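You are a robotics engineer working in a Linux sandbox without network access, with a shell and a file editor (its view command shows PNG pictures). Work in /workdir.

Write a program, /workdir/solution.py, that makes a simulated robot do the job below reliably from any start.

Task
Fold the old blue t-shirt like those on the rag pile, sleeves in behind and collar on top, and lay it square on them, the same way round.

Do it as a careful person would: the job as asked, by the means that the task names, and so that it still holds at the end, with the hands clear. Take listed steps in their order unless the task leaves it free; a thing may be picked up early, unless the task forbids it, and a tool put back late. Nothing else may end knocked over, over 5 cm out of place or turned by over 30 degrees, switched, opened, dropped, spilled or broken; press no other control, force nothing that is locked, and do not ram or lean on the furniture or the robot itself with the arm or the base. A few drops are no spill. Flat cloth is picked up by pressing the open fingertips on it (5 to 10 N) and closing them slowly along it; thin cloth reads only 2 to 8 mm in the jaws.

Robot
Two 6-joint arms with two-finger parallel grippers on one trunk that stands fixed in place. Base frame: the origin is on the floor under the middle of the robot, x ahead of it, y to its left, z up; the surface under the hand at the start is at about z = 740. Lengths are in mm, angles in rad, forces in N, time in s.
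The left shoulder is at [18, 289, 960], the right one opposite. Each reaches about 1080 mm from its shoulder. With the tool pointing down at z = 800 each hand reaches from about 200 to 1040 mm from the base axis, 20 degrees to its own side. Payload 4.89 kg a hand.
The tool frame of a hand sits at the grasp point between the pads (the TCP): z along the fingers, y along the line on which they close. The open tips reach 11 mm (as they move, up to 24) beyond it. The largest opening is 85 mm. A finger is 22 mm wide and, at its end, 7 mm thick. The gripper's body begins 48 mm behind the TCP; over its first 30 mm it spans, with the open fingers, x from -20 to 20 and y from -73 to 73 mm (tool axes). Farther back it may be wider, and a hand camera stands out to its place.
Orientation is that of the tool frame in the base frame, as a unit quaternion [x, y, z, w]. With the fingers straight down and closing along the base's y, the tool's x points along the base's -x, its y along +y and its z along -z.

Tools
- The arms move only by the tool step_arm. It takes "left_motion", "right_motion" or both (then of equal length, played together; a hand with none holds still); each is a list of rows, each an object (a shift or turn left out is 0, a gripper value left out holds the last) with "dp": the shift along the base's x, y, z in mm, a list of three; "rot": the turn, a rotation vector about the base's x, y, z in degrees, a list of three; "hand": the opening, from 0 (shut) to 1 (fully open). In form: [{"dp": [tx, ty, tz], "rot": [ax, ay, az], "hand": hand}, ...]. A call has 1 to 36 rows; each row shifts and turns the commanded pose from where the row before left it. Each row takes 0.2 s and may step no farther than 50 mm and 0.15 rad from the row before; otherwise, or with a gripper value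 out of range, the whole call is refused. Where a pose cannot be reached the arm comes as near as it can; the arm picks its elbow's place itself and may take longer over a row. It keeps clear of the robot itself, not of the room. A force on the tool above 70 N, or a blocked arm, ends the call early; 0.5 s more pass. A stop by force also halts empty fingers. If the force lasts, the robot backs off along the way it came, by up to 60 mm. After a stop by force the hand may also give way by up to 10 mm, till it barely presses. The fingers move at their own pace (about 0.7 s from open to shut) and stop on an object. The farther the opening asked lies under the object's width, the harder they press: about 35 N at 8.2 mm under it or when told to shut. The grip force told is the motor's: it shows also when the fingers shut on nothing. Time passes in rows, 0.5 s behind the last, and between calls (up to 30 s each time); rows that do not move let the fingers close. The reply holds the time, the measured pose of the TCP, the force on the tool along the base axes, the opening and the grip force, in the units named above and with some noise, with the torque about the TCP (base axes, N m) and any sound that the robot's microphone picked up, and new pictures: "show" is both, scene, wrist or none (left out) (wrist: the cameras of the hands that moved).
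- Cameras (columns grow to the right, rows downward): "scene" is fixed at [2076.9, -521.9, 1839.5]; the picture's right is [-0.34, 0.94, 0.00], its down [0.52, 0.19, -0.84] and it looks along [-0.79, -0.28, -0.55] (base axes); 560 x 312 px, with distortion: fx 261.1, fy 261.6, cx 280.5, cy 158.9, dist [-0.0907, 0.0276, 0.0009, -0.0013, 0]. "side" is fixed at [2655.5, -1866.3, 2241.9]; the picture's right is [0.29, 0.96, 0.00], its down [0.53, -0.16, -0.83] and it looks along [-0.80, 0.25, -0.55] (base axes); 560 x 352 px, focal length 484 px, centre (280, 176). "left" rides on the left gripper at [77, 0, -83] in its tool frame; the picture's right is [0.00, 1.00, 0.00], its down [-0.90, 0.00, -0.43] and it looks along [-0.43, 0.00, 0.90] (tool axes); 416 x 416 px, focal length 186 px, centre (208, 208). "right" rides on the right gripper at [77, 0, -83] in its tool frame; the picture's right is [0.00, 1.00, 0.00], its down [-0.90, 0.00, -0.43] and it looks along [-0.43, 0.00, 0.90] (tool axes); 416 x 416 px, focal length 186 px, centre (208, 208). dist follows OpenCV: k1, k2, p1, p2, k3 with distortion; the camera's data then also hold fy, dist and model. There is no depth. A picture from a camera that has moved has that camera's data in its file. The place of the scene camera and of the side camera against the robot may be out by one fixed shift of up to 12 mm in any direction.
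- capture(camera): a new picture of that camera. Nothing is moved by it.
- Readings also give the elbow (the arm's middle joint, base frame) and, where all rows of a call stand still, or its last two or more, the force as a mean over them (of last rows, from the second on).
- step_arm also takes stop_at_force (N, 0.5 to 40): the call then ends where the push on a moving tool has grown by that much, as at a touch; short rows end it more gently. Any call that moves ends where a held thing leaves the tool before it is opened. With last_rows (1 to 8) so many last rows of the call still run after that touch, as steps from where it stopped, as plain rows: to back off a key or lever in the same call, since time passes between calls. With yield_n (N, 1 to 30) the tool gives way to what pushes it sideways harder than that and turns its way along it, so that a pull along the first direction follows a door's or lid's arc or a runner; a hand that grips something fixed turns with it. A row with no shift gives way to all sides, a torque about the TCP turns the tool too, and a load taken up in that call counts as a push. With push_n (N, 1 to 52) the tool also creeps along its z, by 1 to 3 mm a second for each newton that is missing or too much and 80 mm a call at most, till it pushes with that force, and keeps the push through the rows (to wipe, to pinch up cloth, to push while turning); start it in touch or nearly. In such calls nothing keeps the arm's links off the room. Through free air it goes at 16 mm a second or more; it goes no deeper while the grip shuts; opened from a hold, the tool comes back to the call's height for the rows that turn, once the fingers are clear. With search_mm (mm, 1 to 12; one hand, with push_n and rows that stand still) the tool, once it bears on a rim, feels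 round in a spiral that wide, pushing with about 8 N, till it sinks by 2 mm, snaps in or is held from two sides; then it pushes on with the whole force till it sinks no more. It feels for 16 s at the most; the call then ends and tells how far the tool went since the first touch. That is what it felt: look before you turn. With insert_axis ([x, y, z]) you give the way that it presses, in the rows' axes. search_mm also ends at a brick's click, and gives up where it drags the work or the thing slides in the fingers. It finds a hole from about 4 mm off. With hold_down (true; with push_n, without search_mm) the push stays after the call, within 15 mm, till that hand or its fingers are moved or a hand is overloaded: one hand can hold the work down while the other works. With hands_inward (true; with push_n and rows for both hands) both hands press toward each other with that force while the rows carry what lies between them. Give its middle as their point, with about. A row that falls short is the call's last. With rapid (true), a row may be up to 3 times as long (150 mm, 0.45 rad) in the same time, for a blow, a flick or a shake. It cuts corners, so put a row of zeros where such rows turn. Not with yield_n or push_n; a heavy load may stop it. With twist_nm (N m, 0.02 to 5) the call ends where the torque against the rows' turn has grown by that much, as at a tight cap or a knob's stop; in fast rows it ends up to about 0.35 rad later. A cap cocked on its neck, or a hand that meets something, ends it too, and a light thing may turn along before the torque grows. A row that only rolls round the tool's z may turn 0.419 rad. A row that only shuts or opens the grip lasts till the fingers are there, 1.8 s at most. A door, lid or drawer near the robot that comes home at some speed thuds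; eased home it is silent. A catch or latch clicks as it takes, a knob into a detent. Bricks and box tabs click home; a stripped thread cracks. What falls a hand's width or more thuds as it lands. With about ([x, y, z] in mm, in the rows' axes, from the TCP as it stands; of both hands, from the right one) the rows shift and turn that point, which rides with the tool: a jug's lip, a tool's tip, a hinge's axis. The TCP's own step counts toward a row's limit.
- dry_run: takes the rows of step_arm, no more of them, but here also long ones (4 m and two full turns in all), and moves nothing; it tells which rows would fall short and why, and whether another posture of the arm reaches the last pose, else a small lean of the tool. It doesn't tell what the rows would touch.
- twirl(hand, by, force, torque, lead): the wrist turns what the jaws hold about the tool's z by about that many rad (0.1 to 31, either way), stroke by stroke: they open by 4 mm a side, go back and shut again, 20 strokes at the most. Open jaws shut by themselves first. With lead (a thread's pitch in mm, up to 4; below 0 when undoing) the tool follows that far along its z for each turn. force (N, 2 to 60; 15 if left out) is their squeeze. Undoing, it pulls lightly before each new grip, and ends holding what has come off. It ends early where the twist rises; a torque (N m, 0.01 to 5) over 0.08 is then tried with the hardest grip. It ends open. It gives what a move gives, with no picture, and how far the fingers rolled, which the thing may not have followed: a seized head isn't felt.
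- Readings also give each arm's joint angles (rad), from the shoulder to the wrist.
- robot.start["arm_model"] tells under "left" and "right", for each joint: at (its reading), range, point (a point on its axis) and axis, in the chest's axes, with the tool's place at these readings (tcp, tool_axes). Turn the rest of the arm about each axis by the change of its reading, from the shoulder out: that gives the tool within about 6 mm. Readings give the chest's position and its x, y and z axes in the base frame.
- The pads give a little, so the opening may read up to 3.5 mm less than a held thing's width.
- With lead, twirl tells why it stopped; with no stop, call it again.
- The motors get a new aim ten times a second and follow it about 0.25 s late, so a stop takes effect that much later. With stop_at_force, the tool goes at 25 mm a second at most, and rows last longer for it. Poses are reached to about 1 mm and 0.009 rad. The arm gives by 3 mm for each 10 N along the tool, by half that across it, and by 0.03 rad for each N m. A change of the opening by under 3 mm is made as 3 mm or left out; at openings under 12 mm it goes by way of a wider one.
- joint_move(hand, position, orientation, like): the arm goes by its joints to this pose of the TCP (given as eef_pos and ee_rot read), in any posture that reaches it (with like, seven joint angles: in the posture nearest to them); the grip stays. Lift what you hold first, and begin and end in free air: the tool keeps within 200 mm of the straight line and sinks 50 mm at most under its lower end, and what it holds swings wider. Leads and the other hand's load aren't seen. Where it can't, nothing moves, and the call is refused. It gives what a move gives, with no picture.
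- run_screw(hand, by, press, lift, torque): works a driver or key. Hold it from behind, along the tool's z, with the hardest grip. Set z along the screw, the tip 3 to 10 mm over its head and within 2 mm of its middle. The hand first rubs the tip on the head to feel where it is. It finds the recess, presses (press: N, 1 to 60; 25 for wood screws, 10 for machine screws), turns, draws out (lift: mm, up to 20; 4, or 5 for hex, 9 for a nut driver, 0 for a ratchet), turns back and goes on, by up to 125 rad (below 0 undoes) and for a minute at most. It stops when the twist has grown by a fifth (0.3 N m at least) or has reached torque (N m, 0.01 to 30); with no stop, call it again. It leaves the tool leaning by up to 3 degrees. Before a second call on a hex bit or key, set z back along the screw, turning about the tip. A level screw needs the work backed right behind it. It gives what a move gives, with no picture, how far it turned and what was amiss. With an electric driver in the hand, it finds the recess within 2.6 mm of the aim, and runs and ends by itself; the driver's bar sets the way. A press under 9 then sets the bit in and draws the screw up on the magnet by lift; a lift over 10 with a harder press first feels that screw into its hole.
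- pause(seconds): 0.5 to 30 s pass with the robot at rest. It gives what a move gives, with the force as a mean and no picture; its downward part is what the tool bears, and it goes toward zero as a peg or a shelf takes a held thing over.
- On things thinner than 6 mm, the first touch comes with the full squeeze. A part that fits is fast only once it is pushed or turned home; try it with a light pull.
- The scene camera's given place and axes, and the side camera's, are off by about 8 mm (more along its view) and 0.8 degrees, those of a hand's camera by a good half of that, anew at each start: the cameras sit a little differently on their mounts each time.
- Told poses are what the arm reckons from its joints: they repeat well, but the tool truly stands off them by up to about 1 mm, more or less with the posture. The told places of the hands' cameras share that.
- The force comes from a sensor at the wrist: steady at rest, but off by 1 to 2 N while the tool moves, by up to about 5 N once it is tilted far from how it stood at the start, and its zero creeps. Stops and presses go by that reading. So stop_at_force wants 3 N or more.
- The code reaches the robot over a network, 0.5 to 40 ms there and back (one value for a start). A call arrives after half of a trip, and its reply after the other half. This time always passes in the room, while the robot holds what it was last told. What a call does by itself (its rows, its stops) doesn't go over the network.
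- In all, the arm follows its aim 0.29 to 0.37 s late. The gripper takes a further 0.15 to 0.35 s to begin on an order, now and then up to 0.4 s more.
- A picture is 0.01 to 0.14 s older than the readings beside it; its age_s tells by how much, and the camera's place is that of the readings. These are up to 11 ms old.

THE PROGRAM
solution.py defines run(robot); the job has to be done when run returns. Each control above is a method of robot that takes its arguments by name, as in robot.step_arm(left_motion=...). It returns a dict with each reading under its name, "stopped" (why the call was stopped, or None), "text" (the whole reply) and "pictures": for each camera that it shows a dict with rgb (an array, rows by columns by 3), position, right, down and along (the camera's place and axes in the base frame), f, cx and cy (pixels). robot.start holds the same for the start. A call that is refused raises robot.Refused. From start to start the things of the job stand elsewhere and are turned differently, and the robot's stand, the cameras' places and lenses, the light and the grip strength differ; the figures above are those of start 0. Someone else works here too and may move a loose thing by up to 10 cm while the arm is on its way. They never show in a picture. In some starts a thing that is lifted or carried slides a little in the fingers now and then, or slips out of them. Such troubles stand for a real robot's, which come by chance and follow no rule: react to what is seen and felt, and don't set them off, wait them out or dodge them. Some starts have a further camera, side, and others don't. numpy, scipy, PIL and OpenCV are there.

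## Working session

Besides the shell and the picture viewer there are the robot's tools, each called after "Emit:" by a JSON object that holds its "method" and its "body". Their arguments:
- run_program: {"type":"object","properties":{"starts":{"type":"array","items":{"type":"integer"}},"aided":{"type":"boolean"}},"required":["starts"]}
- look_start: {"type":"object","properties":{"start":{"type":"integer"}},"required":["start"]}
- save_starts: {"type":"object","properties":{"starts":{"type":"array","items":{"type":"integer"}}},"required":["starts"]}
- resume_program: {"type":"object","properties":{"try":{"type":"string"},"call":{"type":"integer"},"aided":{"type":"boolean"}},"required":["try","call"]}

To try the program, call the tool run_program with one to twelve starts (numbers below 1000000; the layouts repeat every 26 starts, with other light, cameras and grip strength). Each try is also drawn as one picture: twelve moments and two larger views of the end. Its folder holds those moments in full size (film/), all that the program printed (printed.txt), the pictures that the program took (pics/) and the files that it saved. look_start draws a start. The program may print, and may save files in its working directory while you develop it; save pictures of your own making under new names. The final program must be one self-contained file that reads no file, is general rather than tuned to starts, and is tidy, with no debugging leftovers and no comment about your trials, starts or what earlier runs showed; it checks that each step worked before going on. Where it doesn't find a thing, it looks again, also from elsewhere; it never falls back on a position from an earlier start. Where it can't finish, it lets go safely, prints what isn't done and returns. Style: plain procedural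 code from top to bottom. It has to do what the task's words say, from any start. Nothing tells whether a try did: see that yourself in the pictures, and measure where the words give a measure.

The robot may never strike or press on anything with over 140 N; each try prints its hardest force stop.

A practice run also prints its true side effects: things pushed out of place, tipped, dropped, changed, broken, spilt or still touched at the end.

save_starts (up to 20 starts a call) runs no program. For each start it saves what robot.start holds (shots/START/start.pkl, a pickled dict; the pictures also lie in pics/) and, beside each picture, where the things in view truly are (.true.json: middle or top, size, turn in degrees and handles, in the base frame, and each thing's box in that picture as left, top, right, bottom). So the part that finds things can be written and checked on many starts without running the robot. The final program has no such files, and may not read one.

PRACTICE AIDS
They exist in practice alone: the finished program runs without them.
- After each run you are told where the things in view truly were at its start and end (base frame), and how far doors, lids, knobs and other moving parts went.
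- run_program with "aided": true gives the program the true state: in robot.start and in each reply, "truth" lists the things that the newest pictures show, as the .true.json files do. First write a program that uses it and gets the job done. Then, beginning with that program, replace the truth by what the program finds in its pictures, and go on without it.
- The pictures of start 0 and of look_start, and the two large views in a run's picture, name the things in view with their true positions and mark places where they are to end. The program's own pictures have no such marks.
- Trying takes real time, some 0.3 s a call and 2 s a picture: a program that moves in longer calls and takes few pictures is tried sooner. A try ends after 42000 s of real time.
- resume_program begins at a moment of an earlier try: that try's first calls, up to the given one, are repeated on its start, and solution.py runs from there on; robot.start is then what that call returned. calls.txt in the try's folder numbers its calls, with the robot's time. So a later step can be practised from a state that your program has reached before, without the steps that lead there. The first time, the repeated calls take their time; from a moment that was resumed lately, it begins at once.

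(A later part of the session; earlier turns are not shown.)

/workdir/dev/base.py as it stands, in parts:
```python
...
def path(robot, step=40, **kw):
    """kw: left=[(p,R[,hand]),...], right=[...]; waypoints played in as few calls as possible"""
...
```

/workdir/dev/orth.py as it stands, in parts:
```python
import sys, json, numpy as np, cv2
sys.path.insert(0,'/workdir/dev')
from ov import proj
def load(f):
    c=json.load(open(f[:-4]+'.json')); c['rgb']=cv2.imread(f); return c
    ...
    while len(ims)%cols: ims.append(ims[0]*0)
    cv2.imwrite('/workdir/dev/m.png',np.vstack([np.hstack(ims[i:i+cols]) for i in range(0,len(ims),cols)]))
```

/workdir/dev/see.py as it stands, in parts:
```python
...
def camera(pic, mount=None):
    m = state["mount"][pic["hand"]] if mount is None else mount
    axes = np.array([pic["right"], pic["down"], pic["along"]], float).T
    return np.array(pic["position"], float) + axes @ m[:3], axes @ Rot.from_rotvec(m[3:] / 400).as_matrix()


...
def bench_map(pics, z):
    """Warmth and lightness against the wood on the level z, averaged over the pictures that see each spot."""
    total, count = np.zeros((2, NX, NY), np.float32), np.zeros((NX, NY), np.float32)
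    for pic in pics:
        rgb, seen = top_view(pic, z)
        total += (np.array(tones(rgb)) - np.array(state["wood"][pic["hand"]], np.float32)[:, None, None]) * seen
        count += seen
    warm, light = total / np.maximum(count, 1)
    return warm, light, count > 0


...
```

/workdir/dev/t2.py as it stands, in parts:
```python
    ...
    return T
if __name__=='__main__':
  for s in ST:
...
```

Emit:
{"method": "run_program", "body": {"starts": [3,29,55,81,107,133,159,185,211,237,263,289], "aided": true}}

```text
start 3: the program ran to its end; ended at 55 s after 22 calls; force stops 0; side effects: none; picture: runs/009_start3/film.png
truly, at the start (base frame, mm): blue t-shirt middle [493.0, -52.0, 753.0], its own corners (two of the hem, then the upper outer ends) [[459.0, 84.0, 742.0], [445.0, -88.0, 741.0], [597.0, -201.0, 741.0], [554.0, 169.0, 742.0]], the middle of its top edge [645.0, -21.0, 758.0], 44% lying open; folded white t-shirt middle [530.0, -405.0, 792.0], turned -94.0 degrees; folded green t-shirt middle [532.0, -414.0, 771.0], turned -93.0 degrees; folded grey t-shirt middle [538.0, -410.0, 750.0], turned -95.0 degrees; knee pad middle [850.0, 505.0, 775.0], turned -82.0 degrees
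truly, at the end (base frame, mm): blue t-shirt middle [627.0, 49.0, 750.0], its own corners (two of the hem, then the upper outer ends) [[842.0, 204.0, 742.0], [858.0, -43.0, 761.0], [500.0, 64.0, 776.0], [494.0, 24.0, 763.0]], the middle of its top edge [426.0, 53.0, 742.0], 51% lying open; folded white t-shirt middle [530.0, -405.0, 792.0], turned -94.0 degrees; folded green t-shirt middle [532.0, -414.0, 771.0], turned -93.0 degrees; cardboard sign middle [815.0, -385.0, 772.0], turned -90.0 degrees; folded grey t-shirt middle [538.0, -410.0, 750.0], turned -95.0 degrees
[closed1] t=7.6 real=164 l:[603, 68, 766] Fz=9.0 gap=3.6 g=33.8 r:[622, -104, 766] Fz=9.1 gap=2.4 g=33.9 
[far] t=11.6 real=272 l:[860, 220, 1212] Fz=-1.2 gap=3.3 g=34.0 r:[860, -140, 1211] Fz=-1.9 gap=2.4 g=33.6 
[laid] t=16.4 real=385 l:[459, 221, 771] Fz=-0.5 gap=3.3 g=33.8 r:[460, -140, 770] Fz=-1.8 gap=2.4 g=33.8 
[flat] t=21.7 real=438 l:[640, 270, 1120] Fz=0.0 gap=85.2 g=0.1 r:[640, -190, 1120] Fz=-0.3 gap=85.2 g=0.1 
   corners [[860.0, 214.0], [862.0, -126.0], [523.0, -195.0], [505.0, 324.0]] th -0.4 open 0.92
[lnear] t=24.5 real=445 l:[546, 286, 767] Fz=1.2 gap=38.7 g=0.1 r:[520, -400, 1000] Fz=-0.1 gap=85.2 g=0.0 
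[closed2] t=27.7 real=509 l:[535, 271, 767] Fz=2.8 gap=3.6 g=33.8 r:[520, -400, 1000] Fz=0.2 gap=85.2 g=0.0 
[lover] t=31.2 real=598 l:[540, 42, 774] Fz=0.4 gap=3.6 g=33.8 r:[520, -400, 1000] Fz=0.2 gap=85.2 g=0.1 
[sidel] t=37.6 real=676 l:[640, 270, 1119] Fz=-0.6 gap=85.2 g=0.0 r:[640, -190, 1120] Fz=-0.3 gap=85.2 g=0.1 
[rnear] t=41.9 real=689 l:[542, -176, 768] Fz=0.4 gap=38.7 g=0.0 r:[827, -105, 769] Fz=0.0 gap=39.3 g=0.0 
[closed1] t=44.6 real=750 l:[542, -175, 766] Fz=8.7 gap=3.3 g=33.4 r:[828, -104, 767] Fz=6.0 gap=3.3 g=33.8 
[rover] t=48.1 real=841 l:[532, 56, 777] Fz=1.9 gap=2.7 g=33.9 r:[826, -22, 778] Fz=-0.2 gap=3.3 g=34.1 
[sider] t=54.6 real=906 l:[640, 271, 1120] Fz=0.1 gap=85.2 g=0.1 r:[640, -190, 1120] Fz=-0.5 gap=84.9 g=0.1

start 29: the program ran to its end; ended at 58 s after 22 calls; force stops 0; side effects: none; picture: runs/009_start29/film.png
truly, at the start (base frame, mm): blue t-shirt middle [493.0, -52.0, 753.0], its own corners (two of the hem, then the upper outer ends) [[459.0, 84.0, 742.0], [445.0, -88.0, 741.0], [597.0, -201.0, 741.0], [554.0, 169.0, 742.0]], the middle of its top edge [645.0, -21.0, 758.0], 44% lying open; folded white t-shirt middle [530.0, -405.0, 792.0], turned -94.0 degrees; folded green t-shirt middle [532.0, -414.0, 771.0], turned -93.0 degrees; folded grey t-shirt middle [538.0, -410.0, 750.0], turned -95.0 degrees; knee pad middle [850.0, 505.0, 775.0], turned -82.0 degrees; cardboard sign middle [815.0, -385.0, 772.0], turned -90.0 degrees
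truly, at the end (base frame, mm): blue t-shirt middle [629.0, 43.0, 749.0], its own corners (two of the hem, then the upper outer ends) [[840.0, 199.0, 742.0], [878.0, -5.0, 762.0], [508.0, 76.0, 776.0], [487.0, 8.0, 745.0]], the middle of its top edge [415.0, 44.0, 742.0], 51% lying open; folded white t-shirt middle [530.0, -405.0, 792.0], turned -94.0 degrees; folded green t-shirt middle [532.0, -414.0, 771.0], turned -93.0 degrees; cardboard sign middle [815.0, -385.0, 772.0], turned -90.0 degrees; folded grey t-shirt middle [538.0, -410.0, 750.0], turned -95.0 degrees
[closed2] t=6.9 real=136 l:[588, 56, 766] Fz=6.3 gap=3.7 g=13.3 r:[605, -98, 766] Fz=5.8 gap=3.0 g=35.7 
[far] t=10.9 real=237 l:[860, 221, 1213] Fz=0.8 gap=3.7 g=13.5 r:[859, -140, 1213] Fz=1.5 gap=3.0 g=35.6 
[laid] t=15.6 real=341 l:[459, 220, 770] Fz=1.6 gap=3.7 g=13.7 r:[460, -140, 769] Fz=2.7 gap=3.0 g=35.5 
[flat] t=20.8 real=386 l:[640, 270, 1120] Fz=-0.7 gap=84.7 g=0.0 r:[640, -190, 1119] Fz=0.0 gap=84.7 g=0.1 
   corners [[872.0, 208.0], [871.0, -136.0], [507.0, -216.0], [504.0, 318.0]] th -0.8 open 0.97
[lnear] t=23.5 real=395 l:[575, 259, 766] Fz=-0.2 gap=35.9 g=0.1 r:[520, -400, 1000] Fz=-0.3 gap=84.7 g=0.0 
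[closed2] t=27.3 real=477 l:[566, 244, 766] Fz=6.4 gap=4.8 g=4.1 r:[520, -400, 1000] Fz=-0.3 gap=84.7 g=0.0 
[lover] t=30.6 real=567 l:[569, 47, 773] Fz=0.1 gap=3.3 g=35.7 r:[520, -400, 1000] Fz=-0.5 gap=84.7 g=0.0 
[sidel] t=38.0 real=660 l:[640, 270, 1119] Fz=-0.5 gap=85.1 g=0.1 r:[640, -191, 1120] Fz=-0.1 gap=84.7 g=0.2 
[rnear] t=43.0 real=683 l:[541, -186, 766] Fz=-0.1 gap=39.2 g=0.0 r:[826, -116, 770] Fz=0.5 gap=39.2 g=0.1 
[closed1] t=46.7 real=770 l:[542, -187, 766] Fz=11.3 gap=3.3 g=36.2 r:[828, -116, 768] Fz=5.8 gap=3.3 g=36.1 
[rover] t=50.4 real=862 l:[541, 59, 771] Fz=1.5 gap=3.3 g=35.5 r:[828, -20, 775] Fz=-0.6 gap=3.3 g=35.7 
[sider] t=57.7 real=915 l:[640, 270, 1120] Fz=-0.7 gap=85.1 g=0.1 r:[640, -191, 1119] Fz=-0.1 gap=84.7 g=0.1

start 55: the program ran to its end; ended at 58 s after 22 calls; force stops 0; side effects: none; picture: runs/009_start55/film.png
truly, at the start (base frame, mm): blue t-shirt middle [493.0, -52.0, 753.0], its own corners (two of the hem, then the upper outer ends) [[459.0, 84.0, 742.0], [445.0, -88.0, 741.0], [597.0, -201.0, 741.0], [554.0, 169.0, 742.0]], the middle of its top edge [645.0, -21.0, 758.0], 44% lying open; folded white t-shirt middle [530.0, -405.0, 792.0], turned -94.0 degrees; folded green t-shirt middle [532.0, -414.0, 771.0], turned -93.0 degrees; folded grey t-shirt middle [538.0, -410.0, 750.0], turned -95.0 degrees; cardboard sign middle [815.0, -385.0, 772.0], turned -90.0 degrees
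truly, at the end (base frame, mm): blue t-shirt middle [623.0, 35.0, 752.0], its own corners (two of the hem, then the upper outer ends) [[804.0, 167.0, 742.0], [850.0, -43.0, 774.0], [509.0, 83.0, 770.0], [501.0, 61.0, 762.0]], the middle of its top edge [415.0, 32.0, 742.0], 46% lying open; folded white t-shirt middle [530.0, -405.0, 792.0], turned -94.0 degrees; folded green t-shirt middle [532.0, -414.0, 771.0], turned -93.0 degrees; cardboard sign middle [815.0, -385.0, 772.0], turned -90.0 degrees; folded grey t-shirt middle [538.0, -410.0, 750.0], turned -95.0 degrees
[closed1] t=7.3 real=156 l:[603, 68, 766] Fz=8.4 gap=3.2 g=43.9 r:[622, -104, 766] Fz=4.9 gap=2.8 g=43.7 
[far] t=11.2 real=248 l:[860, 221, 1212] Fz=0.5 gap=2.8 g=43.7 r:[861, -139, 1214] Fz=-1.1 gap=2.8 g=44.5 
[laid] t=15.9 real=357 l:[459, 220, 771] Fz=0.2 gap=2.8 g=43.8 r:[458, -141, 770] Fz=-1.0 gap=2.8 g=43.5 
[flat] t=21.0 real=398 l:[640, 270, 1119] Fz=0.2 gap=85.1 g=0.0 r:[640, -190, 1120] Fz=0.6 gap=85.1 g=0.1 
   corners [[847.0, 195.0], [858.0, -134.0], [511.0, -226.0], [493.0, 303.0]] th 0.7 open 0.94
[lnear] t=23.6 real=409 l:[559, 247, 767] Fz=0.7 gap=36.3 g=0.2 r:[520, -400, 1000] Fz=0.3 gap=85.1 g=0.0 
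[closed2] t=27.3 real=489 l:[549, 232, 766] Fz=5.4 gap=3.2 g=43.7 r:[520, -400, 1000] Fz=0.1 gap=85.1 g=0.0 
[lover] t=30.6 real=579 l:[543, 26, 774] Fz=0.7 gap=3.2 g=43.6 r:[520, -400, 1000] Fz=0.3 gap=85.1 g=0.1 
[sidel] t=37.1 real=662 l:[640, 270, 1121] Fz=-0.3 gap=85.1 g=0.0 r:[640, -189, 1120] Fz=0.2 gap=85.1 g=0.0 
[rnear] t=41.3 real=674 l:[536, -199, 766] Fz=0.8 gap=39.1 g=0.1 r:[818, -126, 769] Fz=-0.3 gap=30.4 g=0.1 
[closed1] t=45.4 real=777 l:[537, -199, 766] Fz=9.1 gap=3.2 g=44.3 r:[820, -126, 767] Fz=8.8 gap=2.8 g=43.8 
[rover] t=50.1 real=895 l:[530, 46, 773] Fz=4.8 gap=3.2 g=43.8 r:[817, -16, 773] Fz=1.8 gap=2.8 g=43.6 
[sider] t=58.0 real=972 l:[641, 270, 1119] Fz=-0.5 gap=85.1 g=0.1 r:[639, -190, 1120] Fz=0.3 gap=85.1 g=0.1

start 81: the program ran to its end; ended at 51 s after 22 calls; force stops 0; side effects: none; picture: runs/009_start81/film.png
truly, at the start (base frame, mm): blue t-shirt middle [493.0, -52.0, 753.0], its own corners (two of the hem, then the upper outer ends) [[459.0, 84.0, 742.0], [445.0, -88.0, 741.0], [597.0, -201.0, 741.0], [554.0, 169.0, 742.0]], the middle of its top edge [645.0, -21.0, 758.0], 44% lying open; folded white t-shirt middle [530.0, -405.0, 792.0], turned -94.0 degrees; folded green t-shirt middle [532.0, -414.0, 771.0], turned -93.0 degrees; folded grey t-shirt middle [538.0, -410.0, 750.0], turned -95.0 degrees; cardboard sign middle [815.0, -385.0, 772.0], turned -90.0 degrees
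truly, at the end (base frame, mm): blue t-shirt middle [622.0, 1.0, 748.0], its own corners (two of the hem, then the upper outer ends) [[790.0, 201.0, 742.0], [865.0, -129.0, 742.0], [511.0, -222.0, 754.0], [518.0, 65.0, 786.0]], the middle of its top edge [412.0, 39.0, 747.0], 70% lying open; folded white t-shirt middle [530.0, -405.0, 792.0], turned -94.0 degrees; folded green t-shirt middle [532.0, -414.0, 771.0], turned -93.0 degrees; cardboard sign middle [815.0, -385.0, 772.0], turned -90.0 degrees; folded grey t-shirt middle [538.0, -410.0, 750.0], turned -95.0 degrees
[closed2] t=6.2 real=109 l:[590, 57, 766] Fz=5.4 gap=3.1 g=32.8 r:[604, -97, 766] Fz=4.7 gap=3.1 g=29.6 
[far] t=10.1 real=217 l:[860, 220, 1214] Fz=0.1 gap=3.1 g=32.9 r:[859, -141, 1213] Fz=-1.6 gap=2.7 g=29.4 
[laid] t=14.8 real=331 l:[459, 220, 770] Fz=0.1 gap=3.1 g=32.9 r:[460, -140, 770] Fz=-1.6 gap=2.7 g=29.2 
[flat] t=20.1 real=386 l:[641, 270, 1119] Fz=-0.6 gap=85.3 g=0.1 r:[640, -190, 1120] Fz=-0.9 gap=84.7 g=0.0 
   corners [[852.0, 200.0], [865.0, -129.0], [511.0, -222.0], [495.0, 310.0]] th 0.6 open 0.97
[lnear] t=22.9 real=394 l:[562, 253, 768] Fz=0.4 gap=36.4 g=0.0 r:[520, -400, 1000] Fz=0.4 gap=84.7 g=0.1 
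[closed2] t=26.1 real=451 l:[552, 238, 766] Fz=5.7 gap=4.4 g=6.0 r:[520, -400, 1000] Fz=0.4 gap=84.7 g=0.1 
[lover] t=30.0 real=547 l:[562, 41, 774] Fz=3.0 gap=4.1 g=4.6 r:[520, -400, 1000] Fz=-0.3 gap=84.7 g=0.0 
[sidel] t=36.1 real=644 l:[640, 271, 1121] Fz=0.5 gap=85.3 g=0.1 r:[640, -189, 1120] Fz=0.1 gap=84.7 g=0.2 
[rnear] t=40.5 real=650 l:[522, -133, 935] Fz=0.4 gap=39.1 g=0.1 r:[797, -128, 931] Fz=-0.2 gap=39.4 g=0.0  left hand out of reach, approached as far as the arm can: row 18 (row 18: joint 6 at its end (1 is at the shoulder); short by 7.0 mm and 0.07 rad)
[closed1] t=43.1 real=654 l:[523, -133, 930] Fz=0.5 gap=0.0 g=24.4 r:[798, -128, 924] Fz=-0.5 gap=0.0 g=26.5 
[rover] t=44.0 real=657 l:[522, -134, 928] Fz=0.7 gap=0.0 g=23.7 r:[802, -118, 900] Fz=-0.7 gap=0.0 g=26.5  left hand out of reach, approached as far as the arm can: row 1 (row 1: joint 6 at its end (1 is at the shoulder); short by 14.0 mm and 0.14 rad)
[sider] t=51.0 real=665 l:[639, 271, 1120] Fz=0.5 gap=85.3 g=0.0 r:[640, -190, 1121] Fz=-1.1 gap=85.3 g=0.2

start 107: the program ran to its end; ended at 58 s after 22 calls; force stops 0; side effects: none; picture: runs/009_start107/film.png
truly, at the start (base frame, mm): blue t-shirt middle [493.0, -52.0, 753.0], its own corners (two of the hem, then the upper outer ends) [[459.0, 85.0, 742.0], [445.0, -87.0, 741.0], [597.0, -200.0, 741.0], [554.0, 169.0, 742.0]], the middle of its top edge [645.0, -21.0, 758.0], 44% lying open; folded white t-shirt middle [530.0, -405.0, 792.0], turned -94.0 degrees; folded green t-shirt middle [532.0, -414.0, 771.0], turned -93.0 degrees; folded grey t-shirt middle [538.0, -410.0, 750.0], turned -95.0 degrees; cardboard sign middle [816.0, -385.0, 772.0], turned -90.0 degrees
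truly, at the end (base frame, mm): blue t-shirt middle [616.0, 42.0, 751.0], its own corners (two of the hem, then the upper outer ends) [[796.0, 199.0, 742.0], [779.0, -138.0, 747.0], [484.0, 48.0, 781.0], [639.0, 151.0, 742.0]], the middle of its top edge [413.0, 31.0, 746.0], 51% lying open; folded white t-shirt middle [530.0, -405.0, 792.0], turned -94.0 degrees; folded green t-shirt middle [532.0, -414.0, 771.0], turned -93.0 degrees; cardboard sign middle [816.0, -385.0, 772.0], turned -90.0 degrees; folded grey t-shirt middle [538.0, -410.0, 750.0], turned -95.0 degrees
[closed1] t=9.4 real=221 l:[604, 68, 766] Fz=10.5 gap=3.6 g=17.5 r:[622, -103, 766] Fz=10.6 gap=2.9 g=40.0 
[far] t=13.4 real=320 l:[861, 220, 1212] Fz=-1.7 gap=3.6 g=16.9 r:[860, -141, 1211] Fz=-4.3 gap=2.9 g=39.6 
[laid] t=18.0 real=424 l:[459, 220, 769] Fz=-1.0 gap=3.2 g=16.2 r:[460, -140, 769] Fz=-3.7 gap=2.9 g=40.4 
[flat] t=23.1 real=471 l:[640, 270, 1119] Fz=0.4 gap=85.3 g=0.0 r:[639, -190, 1120] Fz=-0.6 gap=85.3 g=0.0 
   corners [[863.0, 212.0], [876.0, -137.0], [510.0, -227.0], [496.0, 304.0]] th 1.0 open 0.96
[lnear] t=26.6 real=479 l:[628, 197, 767] Fz=0.6 gap=39.2 g=0.0 r:[520, -399, 1000] Fz=-1.0 gap=85.3 g=0.0 
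[closed2] t=30.2 real=547 l:[628, 177, 766] Fz=7.3 gap=4.0 g=12.2 r:[520, -399, 1000] Fz=-0.9 gap=85.3 g=0.0 
[lover] t=33.0 real=624 l:[629, 97, 774] Fz=1.6 gap=3.6 g=11.3 r:[520, -399, 1000] Fz=-0.9 gap=85.3 g=0.1 
[sidel] t=38.8 real=701 l:[640, 270, 1120] Fz=-0.2 gap=85.3 g=0.0 r:[640, -190, 1120] Fz=-1.1 gap=85.3 g=0.0 
[rnear] t=41.4 real=709 l:[520, 430, 1000] Fz=0.3 gap=85.3 g=0.1 r:[546, -197, 767] Fz=-1.1 gap=38.9 g=0.2 
[closed1] t=48.1 real=851 l:[519, 430, 1000] Fz=-0.1 gap=85.3 g=0.1 r:[547, -196, 766] Fz=26.2 gap=4.0 g=11.3 
[rover] t=52.1 real=910 l:[520, 430, 1000] Fz=-0.1 gap=85.3 g=0.0 r:[521, 53, 771] Fz=1.2 gap=3.6 g=9.0 
[sider] t=58.4 real=951 l:[640, 270, 1120] Fz=-0.1 gap=85.3 g=0.0 r:[639, -190, 1120] Fz=-1.0 gap=85.3 g=0.1

start 133: the program ran to its end; ended at 58 s after 22 calls; force stops 0; side effects: none; picture: runs/009_start133/film.png
truly, at the start (base frame, mm): blue t-shirt middle [493.0, -52.0, 753.0], its own corners (two of the hem, then the upper outer ends) [[459.0, 84.0, 742.0], [445.0, -88.0, 741.0], [597.0, -201.0, 741.0], [554.0, 169.0, 742.0]], the middle of its top edge [645.0, -21.0, 758.0], 44% lying open; folded white t-shirt middle [530.0, -405.0, 792.0], turned -94.0 degrees; folded green t-shirt middle [532.0, -414.0, 771.0], turned -93.0 degrees; folded grey t-shirt middle [538.0, -410.0, 750.0], turned -95.0 degrees; cardboard sign middle [815.0, -385.0, 772.0], turned -90.0 degrees
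truly, at the end (base frame, mm): blue t-shirt middle [638.0, 53.0, 749.0], its own corners (two of the hem, then the upper outer ends) [[784.0, 177.0, 742.0], [869.0, 0.0, 768.0], [500.0, 86.0, 779.0], [640.0, 234.0, 751.0]], the middle of its top edge [426.0, 51.0, 747.0], 55% lying open; folded white t-shirt middle [530.0, -405.0, 792.0], turned -94.0 degrees; folded green t-shirt middle [532.0, -414.0, 771.0], turned -93.0 degrees; cardboard sign middle [815.0, -385.0, 772.0], turned -90.0 degrees; folded grey t-shirt middle [538.0, -410.0, 750.0], turned -95.0 degrees
[closed2] t=6.8 real=133 l:[589, 56, 766] Fz=4.5 gap=3.0 g=41.9 r:[605, -97, 767] Fz=4.4 gap=3.3 g=16.0 
[far] t=10.8 real=234 l:[860, 221, 1213] Fz=-1.0 gap=3.0 g=42.2 r:[860, -140, 1213] Fz=0.4 gap=3.3 g=15.6 
[laid] t=15.4 real=337 l:[460, 219, 770] Fz=0.4 gap=3.0 g=41.9 r:[460, -140, 770] Fz=1.0 gap=3.3 g=15.5 
[flat] t=20.7 real=385 l:[640, 270, 1119] Fz=-0.1 gap=85.1 g=0.1 r:[640, -190, 1120] Fz=-0.7 gap=85.1 g=0.0 
   corners [[876.0, 216.0], [869.0, -134.0], [497.0, -210.0], [509.0, 319.0]] th -1.6 open 0.97
[lnear] t=24.0 real=391 l:[698, 207, 768] Fz=0.1 gap=39.2 g=0.1 r:[520, -400, 1000] Fz=0.2 gap=85.1 g=0.1 
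[closed2] t=27.2 real=444 l:[698, 188, 766] Fz=6.8 gap=3.0 g=20.3 r:[520, -400, 1000] Fz=0.2 gap=85.1 g=0.0 
[lover] t=30.1 real=511 l:[693, 107, 774] Fz=0.7 gap=3.0 g=19.7 r:[520, -400, 1000] Fz=0.1 gap=85.1 g=0.1 
[sidel] t=37.3 real=583 l:[640, 270, 1120] Fz=-0.8 gap=84.7 g=0.0 r:[640, -190, 1120] Fz=-0.1 gap=85.1 g=0.1 
[rnear] t=42.4 real=617 l:[538, -180, 767] Fz=0.2 gap=39.2 g=0.1 r:[822, -118, 770] Fz=0.0 gap=29.6 g=0.0 
[closed1] t=49.1 real=801 l:[538, -180, 766] Fz=8.6 gap=3.3 g=41.8 r:[824, -117, 768] Fz=6.5 gap=3.7 g=11.8 
[rover] t=52.6 real=879 l:[541, 68, 792] Fz=0.2 gap=3.3 g=42.0 r:[825, 0, 787] Fz=-0.5 gap=3.7 g=10.7  right hand out of reach, approached as far as the arm can: row 13 (row 13: joint 3 at its end (1 is at the shoulder); short by 6.0 mm and 0.052 rad)
[sider] t=58.2 real=917 l:[640, 270, 1121] Fz=-0.5 gap=85.1 g=0.1 r:[639, -190, 1120] Fz=0.0 gap=85.1 g=0.1

start 159: the program ran to its end; ended at 55 s after 22 calls; force stops 0; side effects: none; picture: runs/009_start159/film.png
truly, at the start (base frame, mm): blue t-shirt middle [493.0, -52.0, 753.0], its own corners (two of the hem, then the upper outer ends) [[459.0, 84.0, 742.0], [445.0, -88.0, 741.0], [597.0, -201.0, 741.0], [554.0, 169.0, 742.0]], the middle of its top edge [645.0, -21.0, 758.0], 44% lying open; cardboard sign middle [815.0, -385.0, 772.0], turned -90.0 degrees; folded white t-shirt middle [530.0, -405.0, 792.0], turned -94.0 degrees; folded green t-shirt middle [532.0, -414.0, 771.0], turned -93.0 degrees; folded grey t-shirt middle [538.0, -410.0, 750.0], turned -95.0 degrees
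truly, at the end (base frame, mm): blue t-shirt middle [621.0, 73.0, 746.0], its own corners (two of the hem, then the upper outer ends) [[868.0, 194.0, 745.0], [836.0, -140.0, 747.0], [523.0, 91.0, 762.0], [502.0, 320.0, 745.0]], the middle of its top edge [415.0, 51.0, 742.0], 79% lying open; folded white t-shirt middle [530.0, -405.0, 792.0], turned -94.0 degrees; folded green t-shirt middle [532.0, -414.0, 771.0], turned -93.0 degrees; cardboard sign middle [815.0, -385.0, 772.0], turned -90.0 degrees; folded grey t-shirt middle [538.0, -410.0, 750.0], turned -95.0 degrees
[closed1] t=9.5 real=231 l:[603, 68, 766] Fz=9.2 gap=3.5 g=16.0 r:[622, -104, 767] Fz=11.0 gap=2.8 g=38.2 
[far] t=13.6 real=325 l:[860, 221, 1212] Fz=1.4 gap=3.5 g=14.8 r:[860, -141, 1211] Fz=-0.6 gap=2.8 g=37.6 
[laid] t=18.2 real=417 l:[460, 221, 770] Fz=2.9 gap=3.5 g=15.0 r:[459, -141, 769] Fz=-0.6 gap=2.8 g=38.5 
[flat] t=23.3 real=467 l:[640, 270, 1120] Fz=0.1 gap=84.8 g=0.1 r:[640, -190, 1119] Fz=-0.5 gap=85.2 g=0.1 
   corners [[868.0, 194.0], [866.0, -137.0], [502.0, -208.0], [508.0, 325.0]] th -2.2 open 0.97
[lnear] t=26.3 real=471 l:[791, 213, 947] Fz=0.5 gap=39.2 g=0.1 r:[572, 174, 949] Fz=-0.2 gap=39.2 g=0.2  right hand out of reach, approached as far as the arm can: row 11 (row 11: the arm would meet the other arm; short by 7.0 mm and 0.017 rad)
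[closed2] t=29.4 real=478 l:[792, 193, 943] Fz=0.5 gap=0.0 g=30.4 r:[560, 157, 945] Fz=-0.5 gap=0.0 g=27.6 
[lover] t=33.2 real=490 l:[828, 112, 782] Fz=1.0 gap=0.0 g=30.5 r:[531, 48, 780] Fz=0.3 gap=0.0 g=27.9 
[sidel] t=39.1 real=513 l:[639, 270, 1120] Fz=-0.4 gap=85.2 g=0.2 r:[640, -191, 1119] Fz=-0.4 gap=85.2 g=0.0 
[rnear] t=41.8 real=522 l:[521, 430, 1000] Fz=0.1 gap=85.2 g=0.0 r:[533, -181, 768] Fz=0.0 gap=39.2 g=0.1 
[closed1] t=45.5 real=601 l:[521, 430, 1000] Fz=0.1 gap=85.2 g=0.1 r:[533, -181, 766] Fz=10.0 gap=3.2 g=37.6 
[rover] t=48.9 real=690 l:[521, 430, 1000] Fz=0.4 gap=85.2 g=0.1 r:[539, 60, 773] Fz=-0.4 gap=3.2 g=37.8 
[sider] t=55.4 real=753 l:[639, 269, 1120] Fz=-0.4 gap=85.2 g=0.1 r:[640, -190, 1120] Fz=0.0 gap=85.2 g=0.0

start 185: the program ran to its end; ended at 54 s after 22 calls; force stops 0; side effects: none; picture: runs/009_start185/film.png
truly, at the start (base frame, mm): blue t-shirt middle [493.0, -52.0, 753.0], its own corners (two of the hem, then the upper outer ends) [[459.0, 85.0, 742.0], [445.0, -87.0, 741.0], [597.0, -200.0, 741.0], [554.0, 169.0, 742.0]], the middle of its top edge [645.0, -21.0, 758.0], 44% lying open; folded white t-shirt middle [530.0, -405.0, 792.0], turned -94.0 degrees; cardboard sign middle [816.0, -385.0, 772.0], turned -90.0 degrees; folded green t-shirt middle [532.0, -414.0, 771.0], turned -93.0 degrees; folded grey t-shirt middle [538.0, -410.0, 750.0], turned -95.0 degrees
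truly, at the end (base frame, mm): blue t-shirt middle [629.0, 28.0, 750.0], its own corners (two of the hem, then the upper outer ends) [[865.0, 121.0, 768.0], [852.0, -140.0, 751.0], [529.0, 17.0, 788.0], [507.0, 12.0, 750.0]], the middle of its top edge [415.0, 21.0, 742.0], 53% lying open; folded white t-shirt middle [530.0, -405.0, 792.0], turned -94.0 degrees; folded green t-shirt middle [532.0, -414.0, 771.0], turned -93.0 degrees; cardboard sign middle [816.0, -385.0, 772.0], turned -90.0 degrees; folded grey t-shirt middle [538.0, -410.0, 750.0], turned -95.0 degrees
[closed2] t=6.9 real=139 l:[590, 58, 766] Fz=6.7 gap=3.0 g=41.6 r:[605, -97, 766] Fz=4.6 gap=2.7 g=41.7 
[far] t=11.1 real=247 l:[860, 220, 1213] Fz=-1.2 gap=3.0 g=41.7 r:[859, -140, 1212] Fz=-0.6 gap=2.7 g=42.0 
[laid] t=15.8 real=354 l:[460, 220, 770] Fz=-0.7 gap=3.0 g=41.9 r:[460, -140, 770] Fz=0.0 gap=2.7 g=41.7 
[flat] t=21.3 real=404 l:[640, 271, 1119] Fz=-0.3 gap=85.1 g=0.1 r:[641, -190, 1120] Fz=-0.6 gap=85.1 g=0.1 
   corners [[868.0, 214.0], [877.0, -136.0], [511.0, -229.0], [491.0, 295.0]] th 1.5 open 0.96
[lnear] t=25.4 real=413 l:[823, 197, 770] Fz=-0.3 gap=39.1 g=0.1 r:[536, 263, 767] Fz=0.1 gap=39.5 g=0.2 
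[closed2] t=28.7 real=480 l:[824, 179, 768] Fz=4.0 gap=4.2 g=6.3 r:[526, 248, 766] Fz=5.8 gap=4.2 g=14.8 
[lover] t=32.4 real=576 l:[825, 100, 775] Fz=2.9 gap=3.4 g=5.5 r:[539, 19, 772] Fz=0.8 gap=4.2 g=13.7 
[sidel] t=39.0 real=652 l:[640, 271, 1120] Fz=-0.6 gap=85.1 g=0.0 r:[640, -190, 1120] Fz=-1.0 gap=85.1 g=0.0 
[rnear] t=41.7 real=660 l:[520, 430, 1000] Fz=-0.2 gap=85.1 g=0.0 r:[577, -182, 767] Fz=-0.5 gap=36.1 g=0.1 
[closed1] t=44.4 real=718 l:[520, 431, 1000] Fz=0.3 gap=85.1 g=0.0 r:[577, -181, 766] Fz=8.7 gap=3.0 g=41.7 
[rover] t=47.9 real=805 l:[520, 431, 1000] Fz=0.0 gap=85.1 g=0.1 r:[568, 28, 772] Fz=0.1 gap=3.0 g=42.2 
[sider] t=54.5 real=876 l:[640, 270, 1120] Fz=-0.7 gap=85.1 g=0.0 r:[640, -191, 1120] Fz=-1.3 gap=85.1 g=0.0

start 211: the program ran to its end; ended at 54 s after 22 calls; force stops 0; side effects: none; picture: runs/009_start211/film.png
truly, at the start (base frame, mm): blue t-shirt middle [493.0, -52.0, 753.0], its own corners (two of the hem, then the upper outer ends) [[459.0, 85.0, 742.0], [445.0, -87.0, 741.0], [597.0, -200.0, 741.0], [554.0, 169.0, 742.0]], the middle of its top edge [645.0, -21.0, 758.0], 44% lying open; cardboard sign middle [816.0, -385.0, 772.0], turned -90.0 degrees; folded white t-shirt middle [530.0, -405.0, 792.0], turned -94.0 degrees; folded green t-shirt middle [532.0, -414.0, 771.0], turned -93.0 degrees; folded grey t-shirt middle [538.0, -410.0, 750.0], turned -95.0 degrees; penetrating oil can middle [1120.0, -150.0, 1041.0], turned 90.0 degrees
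truly, at the end (base frame, mm): blue t-shirt middle [624.0, 25.0, 751.0], its own corners (two of the hem, then the upper outer ends) [[857.0, 124.0, 759.0], [823.0, -145.0, 748.0], [478.0, 31.0, 755.0], [496.0, -7.0, 758.0]], the middle of its top edge [415.0, 30.0, 742.0], 49% lying open; folded white t-shirt middle [530.0, -405.0, 792.0], turned -94.0 degrees; folded green t-shirt middle [532.0, -414.0, 771.0], turned -93.0 degrees; cardboard sign middle [816.0, -385.0, 772.0], turned -90.0 degrees; folded grey t-shirt middle [538.0, -410.0, 750.0], turned -95.0 degrees
[closed1] t=5.7 real=92 l:[603, 68, 765] Fz=7.6 gap=3.2 g=40.6 r:[621, -104, 766] Fz=5.0 gap=2.9 g=40.8 
[far] t=9.6 real=195 l:[860, 221, 1213] Fz=-1.4 gap=3.2 g=40.6 r:[860, -140, 1214] Fz=0.3 gap=2.9 g=40.3 
[laid] t=14.3 real=297 l:[460, 221, 770] Fz=-0.9 gap=3.2 g=40.1 r:[460, -141, 770] Fz=0.9 gap=2.9 g=40.9 
[flat] t=19.7 real=342 l:[641, 269, 1120] Fz=-0.1 gap=85.1 g=0.1 r:[639, -190, 1119] Fz=-0.7 gap=85.1 g=0.1 
   corners [[849.0, 197.0], [878.0, -134.0], [513.0, -227.0], [497.0, 307.0]] th 1.1 open 0.96
[lnear] t=23.8 real=356 l:[819, 202, 768] Fz=-0.2 gap=30.4 g=0.0 r:[536, 265, 767] Fz=-0.4 gap=38.9 g=0.0 
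[closed2] t=27.7 real=444 l:[822, 187, 767] Fz=4.5 gap=4.0 g=5.7 r:[527, 249, 767] Fz=6.7 gap=3.2 g=40.9 
[lover] t=31.6 real=552 l:[824, 90, 776] Fz=0.2 gap=3.6 g=5.3 r:[537, 20, 772] Fz=1.1 gap=3.2 g=41.2 
[sidel] t=38.1 real=650 l:[640, 270, 1119] Fz=-0.4 gap=85.1 g=0.0 r:[641, -190, 1120] Fz=0.0 gap=85.1 g=0.0 
[rnear] t=40.8 real=661 l:[520, 430, 1000] Fz=-0.1 gap=85.1 g=0.0 r:[572, -180, 766] Fz=0.7 gap=35.6 g=0.1 
[closed1] t=43.4 real=721 l:[519, 430, 1000] Fz=0.0 gap=85.1 g=0.1 r:[572, -180, 766] Fz=9.5 gap=2.9 g=40.8 
[rover] t=46.9 real=810 l:[519, 430, 1000] Fz=0.2 gap=85.1 g=0.0 r:[551, 39, 774] Fz=7.6 gap=2.9 g=40.4 
[sider] t=54.2 real=915 l:[640, 271, 1120] Fz=0.4 gap=85.1 g=0.1 r:[640, -190, 1121] Fz=-0.4 gap=85.1 g=0.1

start 237: the program ran to its end; ended at 51 s after 22 calls; force stops 0; side effects: none; picture: runs/009_start237/film.png
truly, at the start (base frame, mm): blue t-shirt middle [493.0, -52.0, 753.0], its own corners (two of the hem, then the upper outer ends) [[459.0, 84.0, 742.0], [445.0, -88.0, 741.0], [597.0, -201.0, 741.0], [554.0, 169.0, 742.0]], the middle of its top edge [645.0, -21.0, 758.0], 44% lying open; folded white t-shirt middle [530.0, -405.0, 792.0], turned -94.0 degrees; folded green t-shirt middle [532.0, -414.0, 771.0], turned -93.0 degrees; folded grey t-shirt middle [538.0, -410.0, 750.0], turned -95.0 degrees; knee pad middle [850.0, 505.0, 775.0], turned -82.0 degrees; cardboard sign middle [815.0, -385.0, 772.0], turned -90.0 degrees
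truly, at the end (base frame, mm): blue t-shirt middle [620.0, 71.0, 747.0], its own corners (two of the hem, then the upper outer ends) [[870.0, 210.0, 744.0], [811.0, -131.0, 742.0], [515.0, 39.0, 787.0], [491.0, 300.0, 745.0]], the middle of its top edge [414.0, 26.0, 742.0], 73% lying open; folded white t-shirt middle [530.0, -405.0, 792.0], turned -94.0 degrees; folded green t-shirt middle [532.0, -414.0, 771.0], turned -93.0 degrees; cardboard sign middle [815.0, -385.0, 772.0], turned -90.0 degrees; folded grey t-shirt middle [538.0, -410.0, 750.0], turned -95.0 degrees
[closed2] t=6.0 real=103 l:[590, 57, 766] Fz=6.6 gap=3.5 g=12.3 r:[604, -98, 766] Fz=2.7 gap=3.2 g=10.3 
[far] t=9.8 real=206 l:[858, 220, 1213] Fz=0.2 gap=3.5 g=12.2 r:[860, -140, 1215] Fz=-0.6 gap=3.2 g=10.4 
[laid] t=14.4 real=305 l:[460, 220, 770] Fz=0.7 gap=3.5 g=12.4 r:[460, -140, 769] Fz=0.2 gap=3.2 g=10.2 
[flat] t=19.6 real=354 l:[640, 270, 1120] Fz=-0.1 gap=85.1 g=0.0 r:[640, -190, 1120] Fz=-0.2 gap=85.1 g=0.1 
   corners [[867.0, 213.0], [866.0, -132.0], [512.0, -227.0], [491.0, 301.0]] th 1.2 open 0.96
[lnear] t=24.0 real=363 l:[803, 208, 921] Fz=0.7 gap=39.2 g=0.1 r:[516, 215, 930] Fz=0.2 gap=39.2 g=0.0  right hand out of reach, approached as far as the arm can: row 19 (row 19: joint 6 at its end (1 is at the shoulder); short by 23.0 mm and 0.14 rad)
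[closed2] t=27.3 real=368 l:[805, 188, 918] Fz=-0.2 gap=0.0 g=31.9 r:[532, 208, 926] Fz=-0.3 gap=0.0 g=30.0 
[lover] t=28.1 real=372 l:[807, 182, 894] Fz=0.3 gap=0.0 g=31.7 r:[532, 208, 926] Fz=0.1 gap=0.0 g=30.5  right hand out of reach, approached as far as the arm can: row 1 (row 1: joint 6 at its end (1 is at the shoulder); short by 15.0 mm and 0.157 rad)
[sidel] t=35.0 real=384 l:[640, 270, 1120] Fz=-0.9 gap=84.8 g=0.0 r:[640, -190, 1119] Fz=0.0 gap=85.1 g=0.0 
[rnear] t=37.7 real=390 l:[520, 430, 1000] Fz=0.5 gap=84.8 g=0.1 r:[572, -178, 767] Fz=0.6 gap=36.5 g=0.1 
[closed1] t=41.2 real=461 l:[520, 430, 1000] Fz=0.4 gap=84.8 g=0.0 r:[572, -177, 766] Fz=7.4 gap=3.5 g=39.2 
[rover] t=45.0 real=558 l:[520, 430, 1000] Fz=0.6 gap=84.8 g=0.0 r:[566, 33, 774] Fz=1.7 gap=3.5 g=40.0 
[sider] t=51.1 real=662 l:[640, 269, 1120] Fz=-0.3 gap=84.8 g=0.0 r:[640, -190, 1120] Fz=0.1 gap=85.1 g=0.1

start 263: the program ran to its end; ended at 54 s after 22 calls; force stops 0; side effects: none; picture: runs/009_start263/film.png
truly, at the start (base frame, mm): blue t-shirt middle [493.0, -52.0, 753.0], its own corners (two of the hem, then the upper outer ends) [[459.0, 84.0, 742.0], [445.0, -88.0, 741.0], [597.0, -201.0, 741.0], [554.0, 169.0, 742.0]], the middle of its top edge [645.0, -21.0, 758.0], 44% lying open; folded white t-shirt middle [530.0, -405.0, 792.0], turned -94.0 degrees; folded green t-shirt middle [532.0, -414.0, 771.0], turned -93.0 degrees; folded grey t-shirt middle [538.0, -410.0, 750.0], turned -95.0 degrees; cardboard sign middle [815.0, -385.0, 772.0], turned -90.0 degrees
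truly, at the end (base frame, mm): blue t-shirt middle [619.0, 31.0, 752.0], its own corners (two of the hem, then the upper outer ends) [[783.0, 206.0, 742.0], [781.0, -110.0, 742.0], [620.0, -67.0, 754.0], [478.0, 0.0, 756.0]], the middle of its top edge [425.0, 59.0, 742.0], 48% lying open; folded white t-shirt middle [530.0, -405.0, 792.0], turned -94.0 degrees; folded green t-shirt middle [532.0, -414.0, 771.0], turned -93.0 degrees; cardboard sign middle [815.0, -385.0, 772.0], turned -90.0 degrees; folded grey t-shirt middle [538.0, -410.0, 750.0], turned -95.0 degrees
[closed1] t=6.2 real=113 l:[604, 68, 766] Fz=4.5 gap=3.2 g=28.5 r:[622, -104, 766] Fz=9.5 gap=2.5 g=29.1 
[far] t=10.0 real=219 l:[860, 221, 1213] Fz=-0.1 gap=3.2 g=28.9 r:[859, -141, 1212] Fz=-0.2 gap=2.5 g=29.3 
[laid] t=14.7 real=323 l:[460, 220, 770] Fz=0.8 gap=3.2 g=28.1 r:[460, -140, 770] Fz=0.3 gap=2.5 g=28.2 
[flat] t=19.6 real=363 l:[640, 270, 1120] Fz=0.2 gap=85.2 g=0.0 r:[640, -190, 1120] Fz=-1.0 gap=85.2 g=0.1 
   corners [[855.0, 221.0], [859.0, -122.0], [521.0, -191.0], [504.0, 325.0]] th -0.2 open 0.92
[lnear] t=22.3 real=373 l:[542, 290, 767] Fz=0.8 gap=39.5 g=0.0 r:[520, -400, 999] Fz=-0.2 gap=85.2 g=0.0 
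[closed2] t=25.4 real=431 l:[531, 273, 767] Fz=3.6 gap=3.5 g=28.7 r:[520, -400, 999] Fz=0.0 gap=85.2 g=0.0 
[lover] t=29.5 real=527 l:[520, 41, 775] Fz=3.4 gap=3.5 g=28.1 r:[520, -400, 999] Fz=0.1 gap=85.2 g=0.0 
[sidel] t=36.5 real=627 l:[640, 270, 1119] Fz=0.2 gap=85.2 g=0.0 r:[640, -190, 1120] Fz=0.0 gap=85.2 g=0.0 
[rnear] t=40.9 real=659 l:[520, 430, 1000] Fz=0.6 gap=85.2 g=0.1 r:[629, -102, 767] Fz=0.3 gap=39.2 g=0.1 
[closed1] t=43.6 real=719 l:[520, 430, 1000] Fz=0.6 gap=85.2 g=0.1 r:[629, -100, 766] Fz=9.2 gap=3.2 g=29.0 
[rover] t=46.7 real=793 l:[520, 430, 1000] Fz=0.8 gap=85.2 g=0.1 r:[629, -1, 773] Fz=5.7 gap=3.2 g=29.0 
[sider] t=53.7 real=874 l:[640, 270, 1120] Fz=0.7 gap=85.2 g=0.1 r:[640, -191, 1120] Fz=-0.5 gap=85.2 g=0.0

start 289: the program ran to its end; ended at 54 s after 22 calls; force stops 0; side effects: none; picture: runs/009_start289/film.png
truly, at the start (base frame, mm): blue t-shirt middle [493.0, -52.0, 753.0], its own corners (two of the hem, then the upper outer ends) [[459.0, 84.0, 742.0], [445.0, -88.0, 741.0], [597.0, -201.0, 741.0], [554.0, 169.0, 742.0]], the middle of its top edge [645.0, -21.0, 758.0], 44% lying open; folded white t-shirt middle [530.0, -405.0, 792.0], turned -94.0 degrees; folded green t-shirt middle [532.0, -414.0, 771.0], turned -93.0 degrees; cardboard sign middle [815.0, -385.0, 772.0], turned -90.0 degrees; folded grey t-shirt middle [538.0, -410.0, 750.0], turned -95.0 degrees
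truly, at the end (base frame, mm): blue t-shirt middle [630.0, 72.0, 747.0], its own corners (two of the hem, then the upper outer ends) [[879.0, 193.0, 747.0], [748.0, -75.0, 752.0], [618.0, -98.0, 752.0], [510.0, 319.0, 745.0]], the middle of its top edge [415.0, 54.0, 742.0], 73% lying open; folded white t-shirt middle [530.0, -405.0, 792.0], turned -94.0 degrees; folded green t-shirt middle [532.0, -414.0, 771.0], turned -93.0 degrees; cardboard sign middle [815.0, -385.0, 772.0], turned -90.0 degrees; folded grey t-shirt middle [538.0, -410.0, 750.0], turned -95.0 degrees
[closed2] t=6.6 real=125 l:[589, 56, 766] Fz=6.9 gap=3.6 g=30.6 r:[605, -97, 767] Fz=5.6 gap=4.1 g=7.1 
[far] t=10.6 real=235 l:[860, 221, 1213] Fz=-0.3 gap=3.2 g=30.9 r:[859, -140, 1212] Fz=-1.4 gap=3.6 g=6.0 
[laid] t=15.3 real=347 l:[460, 220, 770] Fz=1.0 gap=3.2 g=30.6 r:[459, -141, 770] Fz=-0.9 gap=3.6 g=6.7 
[flat] t=20.5 real=400 l:[640, 270, 1120] Fz=0.3 gap=85.3 g=0.1 r:[640, -191, 1121] Fz=0.3 gap=85.3 g=0.0 
   corners [[879.0, 204.0], [865.0, -132.0], [503.0, -205.0], [502.0, 326.0]] th -1.9 open 0.96
[lnear] t=23.5 real=405 l:[791, 221, 947] Fz=0.3 gap=30.4 g=0.1 r:[570, 178, 949] Fz=-0.1 gap=39.2 g=0.1  right hand out of reach, approached as far as the arm can: row 11 (row 11: the arm would meet the other arm; short by 6.0 mm and 0.017 rad)
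[closed2] t=26.6 real=409 l:[791, 205, 943] Fz=0.6 gap=0.0 g=24.9 r:[559, 162, 945] Fz=0.4 gap=0.0 g=25.3 
[lover] t=30.4 real=417 l:[829, 78, 775] Fz=-1.9 gap=0.0 g=25.0 r:[541, 23, 773] Fz=0.1 gap=0.0 g=24.5 
[sidel] t=38.8 real=462 l:[641, 271, 1121] Fz=0.2 gap=85.3 g=0.1 r:[640, -190, 1120] Fz=-0.1 gap=85.3 g=0.1 
[rnear] t=42.3 real=471 l:[519, 430, 1000] Fz=0.5 gap=85.3 g=0.1 r:[687, -112, 766] Fz=0.3 gap=39.2 g=0.1 
[closed1] t=44.9 real=513 l:[519, 430, 1000] Fz=0.3 gap=85.3 g=0.1 r:[688, -111, 766] Fz=11.7 gap=3.2 g=30.6 
[rover] t=47.9 real=589 l:[519, 430, 1000] Fz=0.0 gap=85.3 g=0.0 r:[689, -13, 772] Fz=2.6 gap=2.8 g=30.7 
[sider] t=53.9 real=668 l:[640, 270, 1119] Fz=-0.2 gap=85.3 g=0.0 r:[640, -190, 1120] Fz=0.2 gap=84.8 g=0.1
```

```bash
cd /workdir; cat > dev/sheet.py <<'E'
import sys,pickle,glob,re,numpy as np,cv2
sys.path.insert(0,'/workdir/dev')
def ortho(pics,z,x0,x1,y0,y1,res):
    X,Y=np.meshgrid(np.arange(x0,x1,res),np.arange(y0,y1,res),indexing='ij'); P=np.stack([X,Y,0*X+z],-1)
    best=np.full(X.shape,-1e9); out=np.zeros((*X.shape,3),'u1')
    for p in pics:
        c=(P-np.array(p['position']))@np.array([p['right'],p['down'],p['along']]).T
        u=(p['f']*c[...,0]/c[...,2]+p['cx']).astype('f4'); v=(p['f']*c[...,1]/c[...,2]+p['cy']).astype('f4')
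        ok=(c[...,2]>0)&(u>0)&(u<415)&(v>0)&((v<226)|((abs(u-208)<50)&(v<310)))
        sc=np.where(ok,-np.hypot(X-p['position'][0],Y-p['position'][1]),-1e9)
        im=cv2.remap(p['rgb'],u,v,cv2.INTER_CUBIC); m=sc>best; out[m]=im[m]; best=np.maximum(best,sc)
    out=np.clip(out*(105/max(out[best>-1e9].mean(),1)),0,255).astype('u1')
    o=out.copy()
    for x in range(int(np.ceil(x0/100))*100,int(x1),100): cv2.line(o,(0,int((x-x0)/res)),(9999,int((x-x0)/res)),(255,255,255),1)
    for y in range(int(np.ceil(y0/100))*100,int(y1),100): cv2.line(o,(int((y-y0)/res),0),(int((y-y0)/res),9999),(255,255,255),1)
    return cv2.addWeighted(out,0.85,o,0.15,0)
def sheet(ims,cols,out='/workdir/dev/m.png'):
    cols=min(cols,len(ims))
    while len(ims)%cols: ims.append(ims[0]*0)
    cv2.imwrite(out,np.vstack([np.hstack(ims[i:i+cols]) for i in range(0,len(ims),cols)])[...,::-1])
def rundirs(n): return sorted(glob.glob(f'/workdir/runs/{n}_start*'),key=lambda d:int(d.split('start')[-1]))
if __name__=='__main__':
    run,names,box,cols=sys.argv[1:5]; z,x0,x1,y0,y1,res=map(float,box.split(',')); ims=[]
    for d in rundirs(run):
        for name in names.split(','):
            try: r=pickle.load(open(f'{d}/{name}.pkl','rb')); im=ortho([p for k,p in r['pictures'].items() if k in('left','right')],z,x0,x1,y0,y1,res)
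            except FileNotFoundError: im=np.zeros((len(np.arange(x0,x1,res)),len(np.arange(y0,y1,res)),3),'u1')
            s=int(d.split('start')[-1]); cv2.putText(im,f'{s} k{s//26} {name}',(3,13),0,0.45,(255,255,0),1); ims.append(im)
    sheet(ims,int(cols))
E
python3 dev/sheet.py 009 flat 743,360,920,-260,360,1.7 4; cp dev/m.png dev/m2.png; python3 dev/sheet.py 009 sider 750,360,920,-200,300,1.4 4
```

```text
(no output)
```

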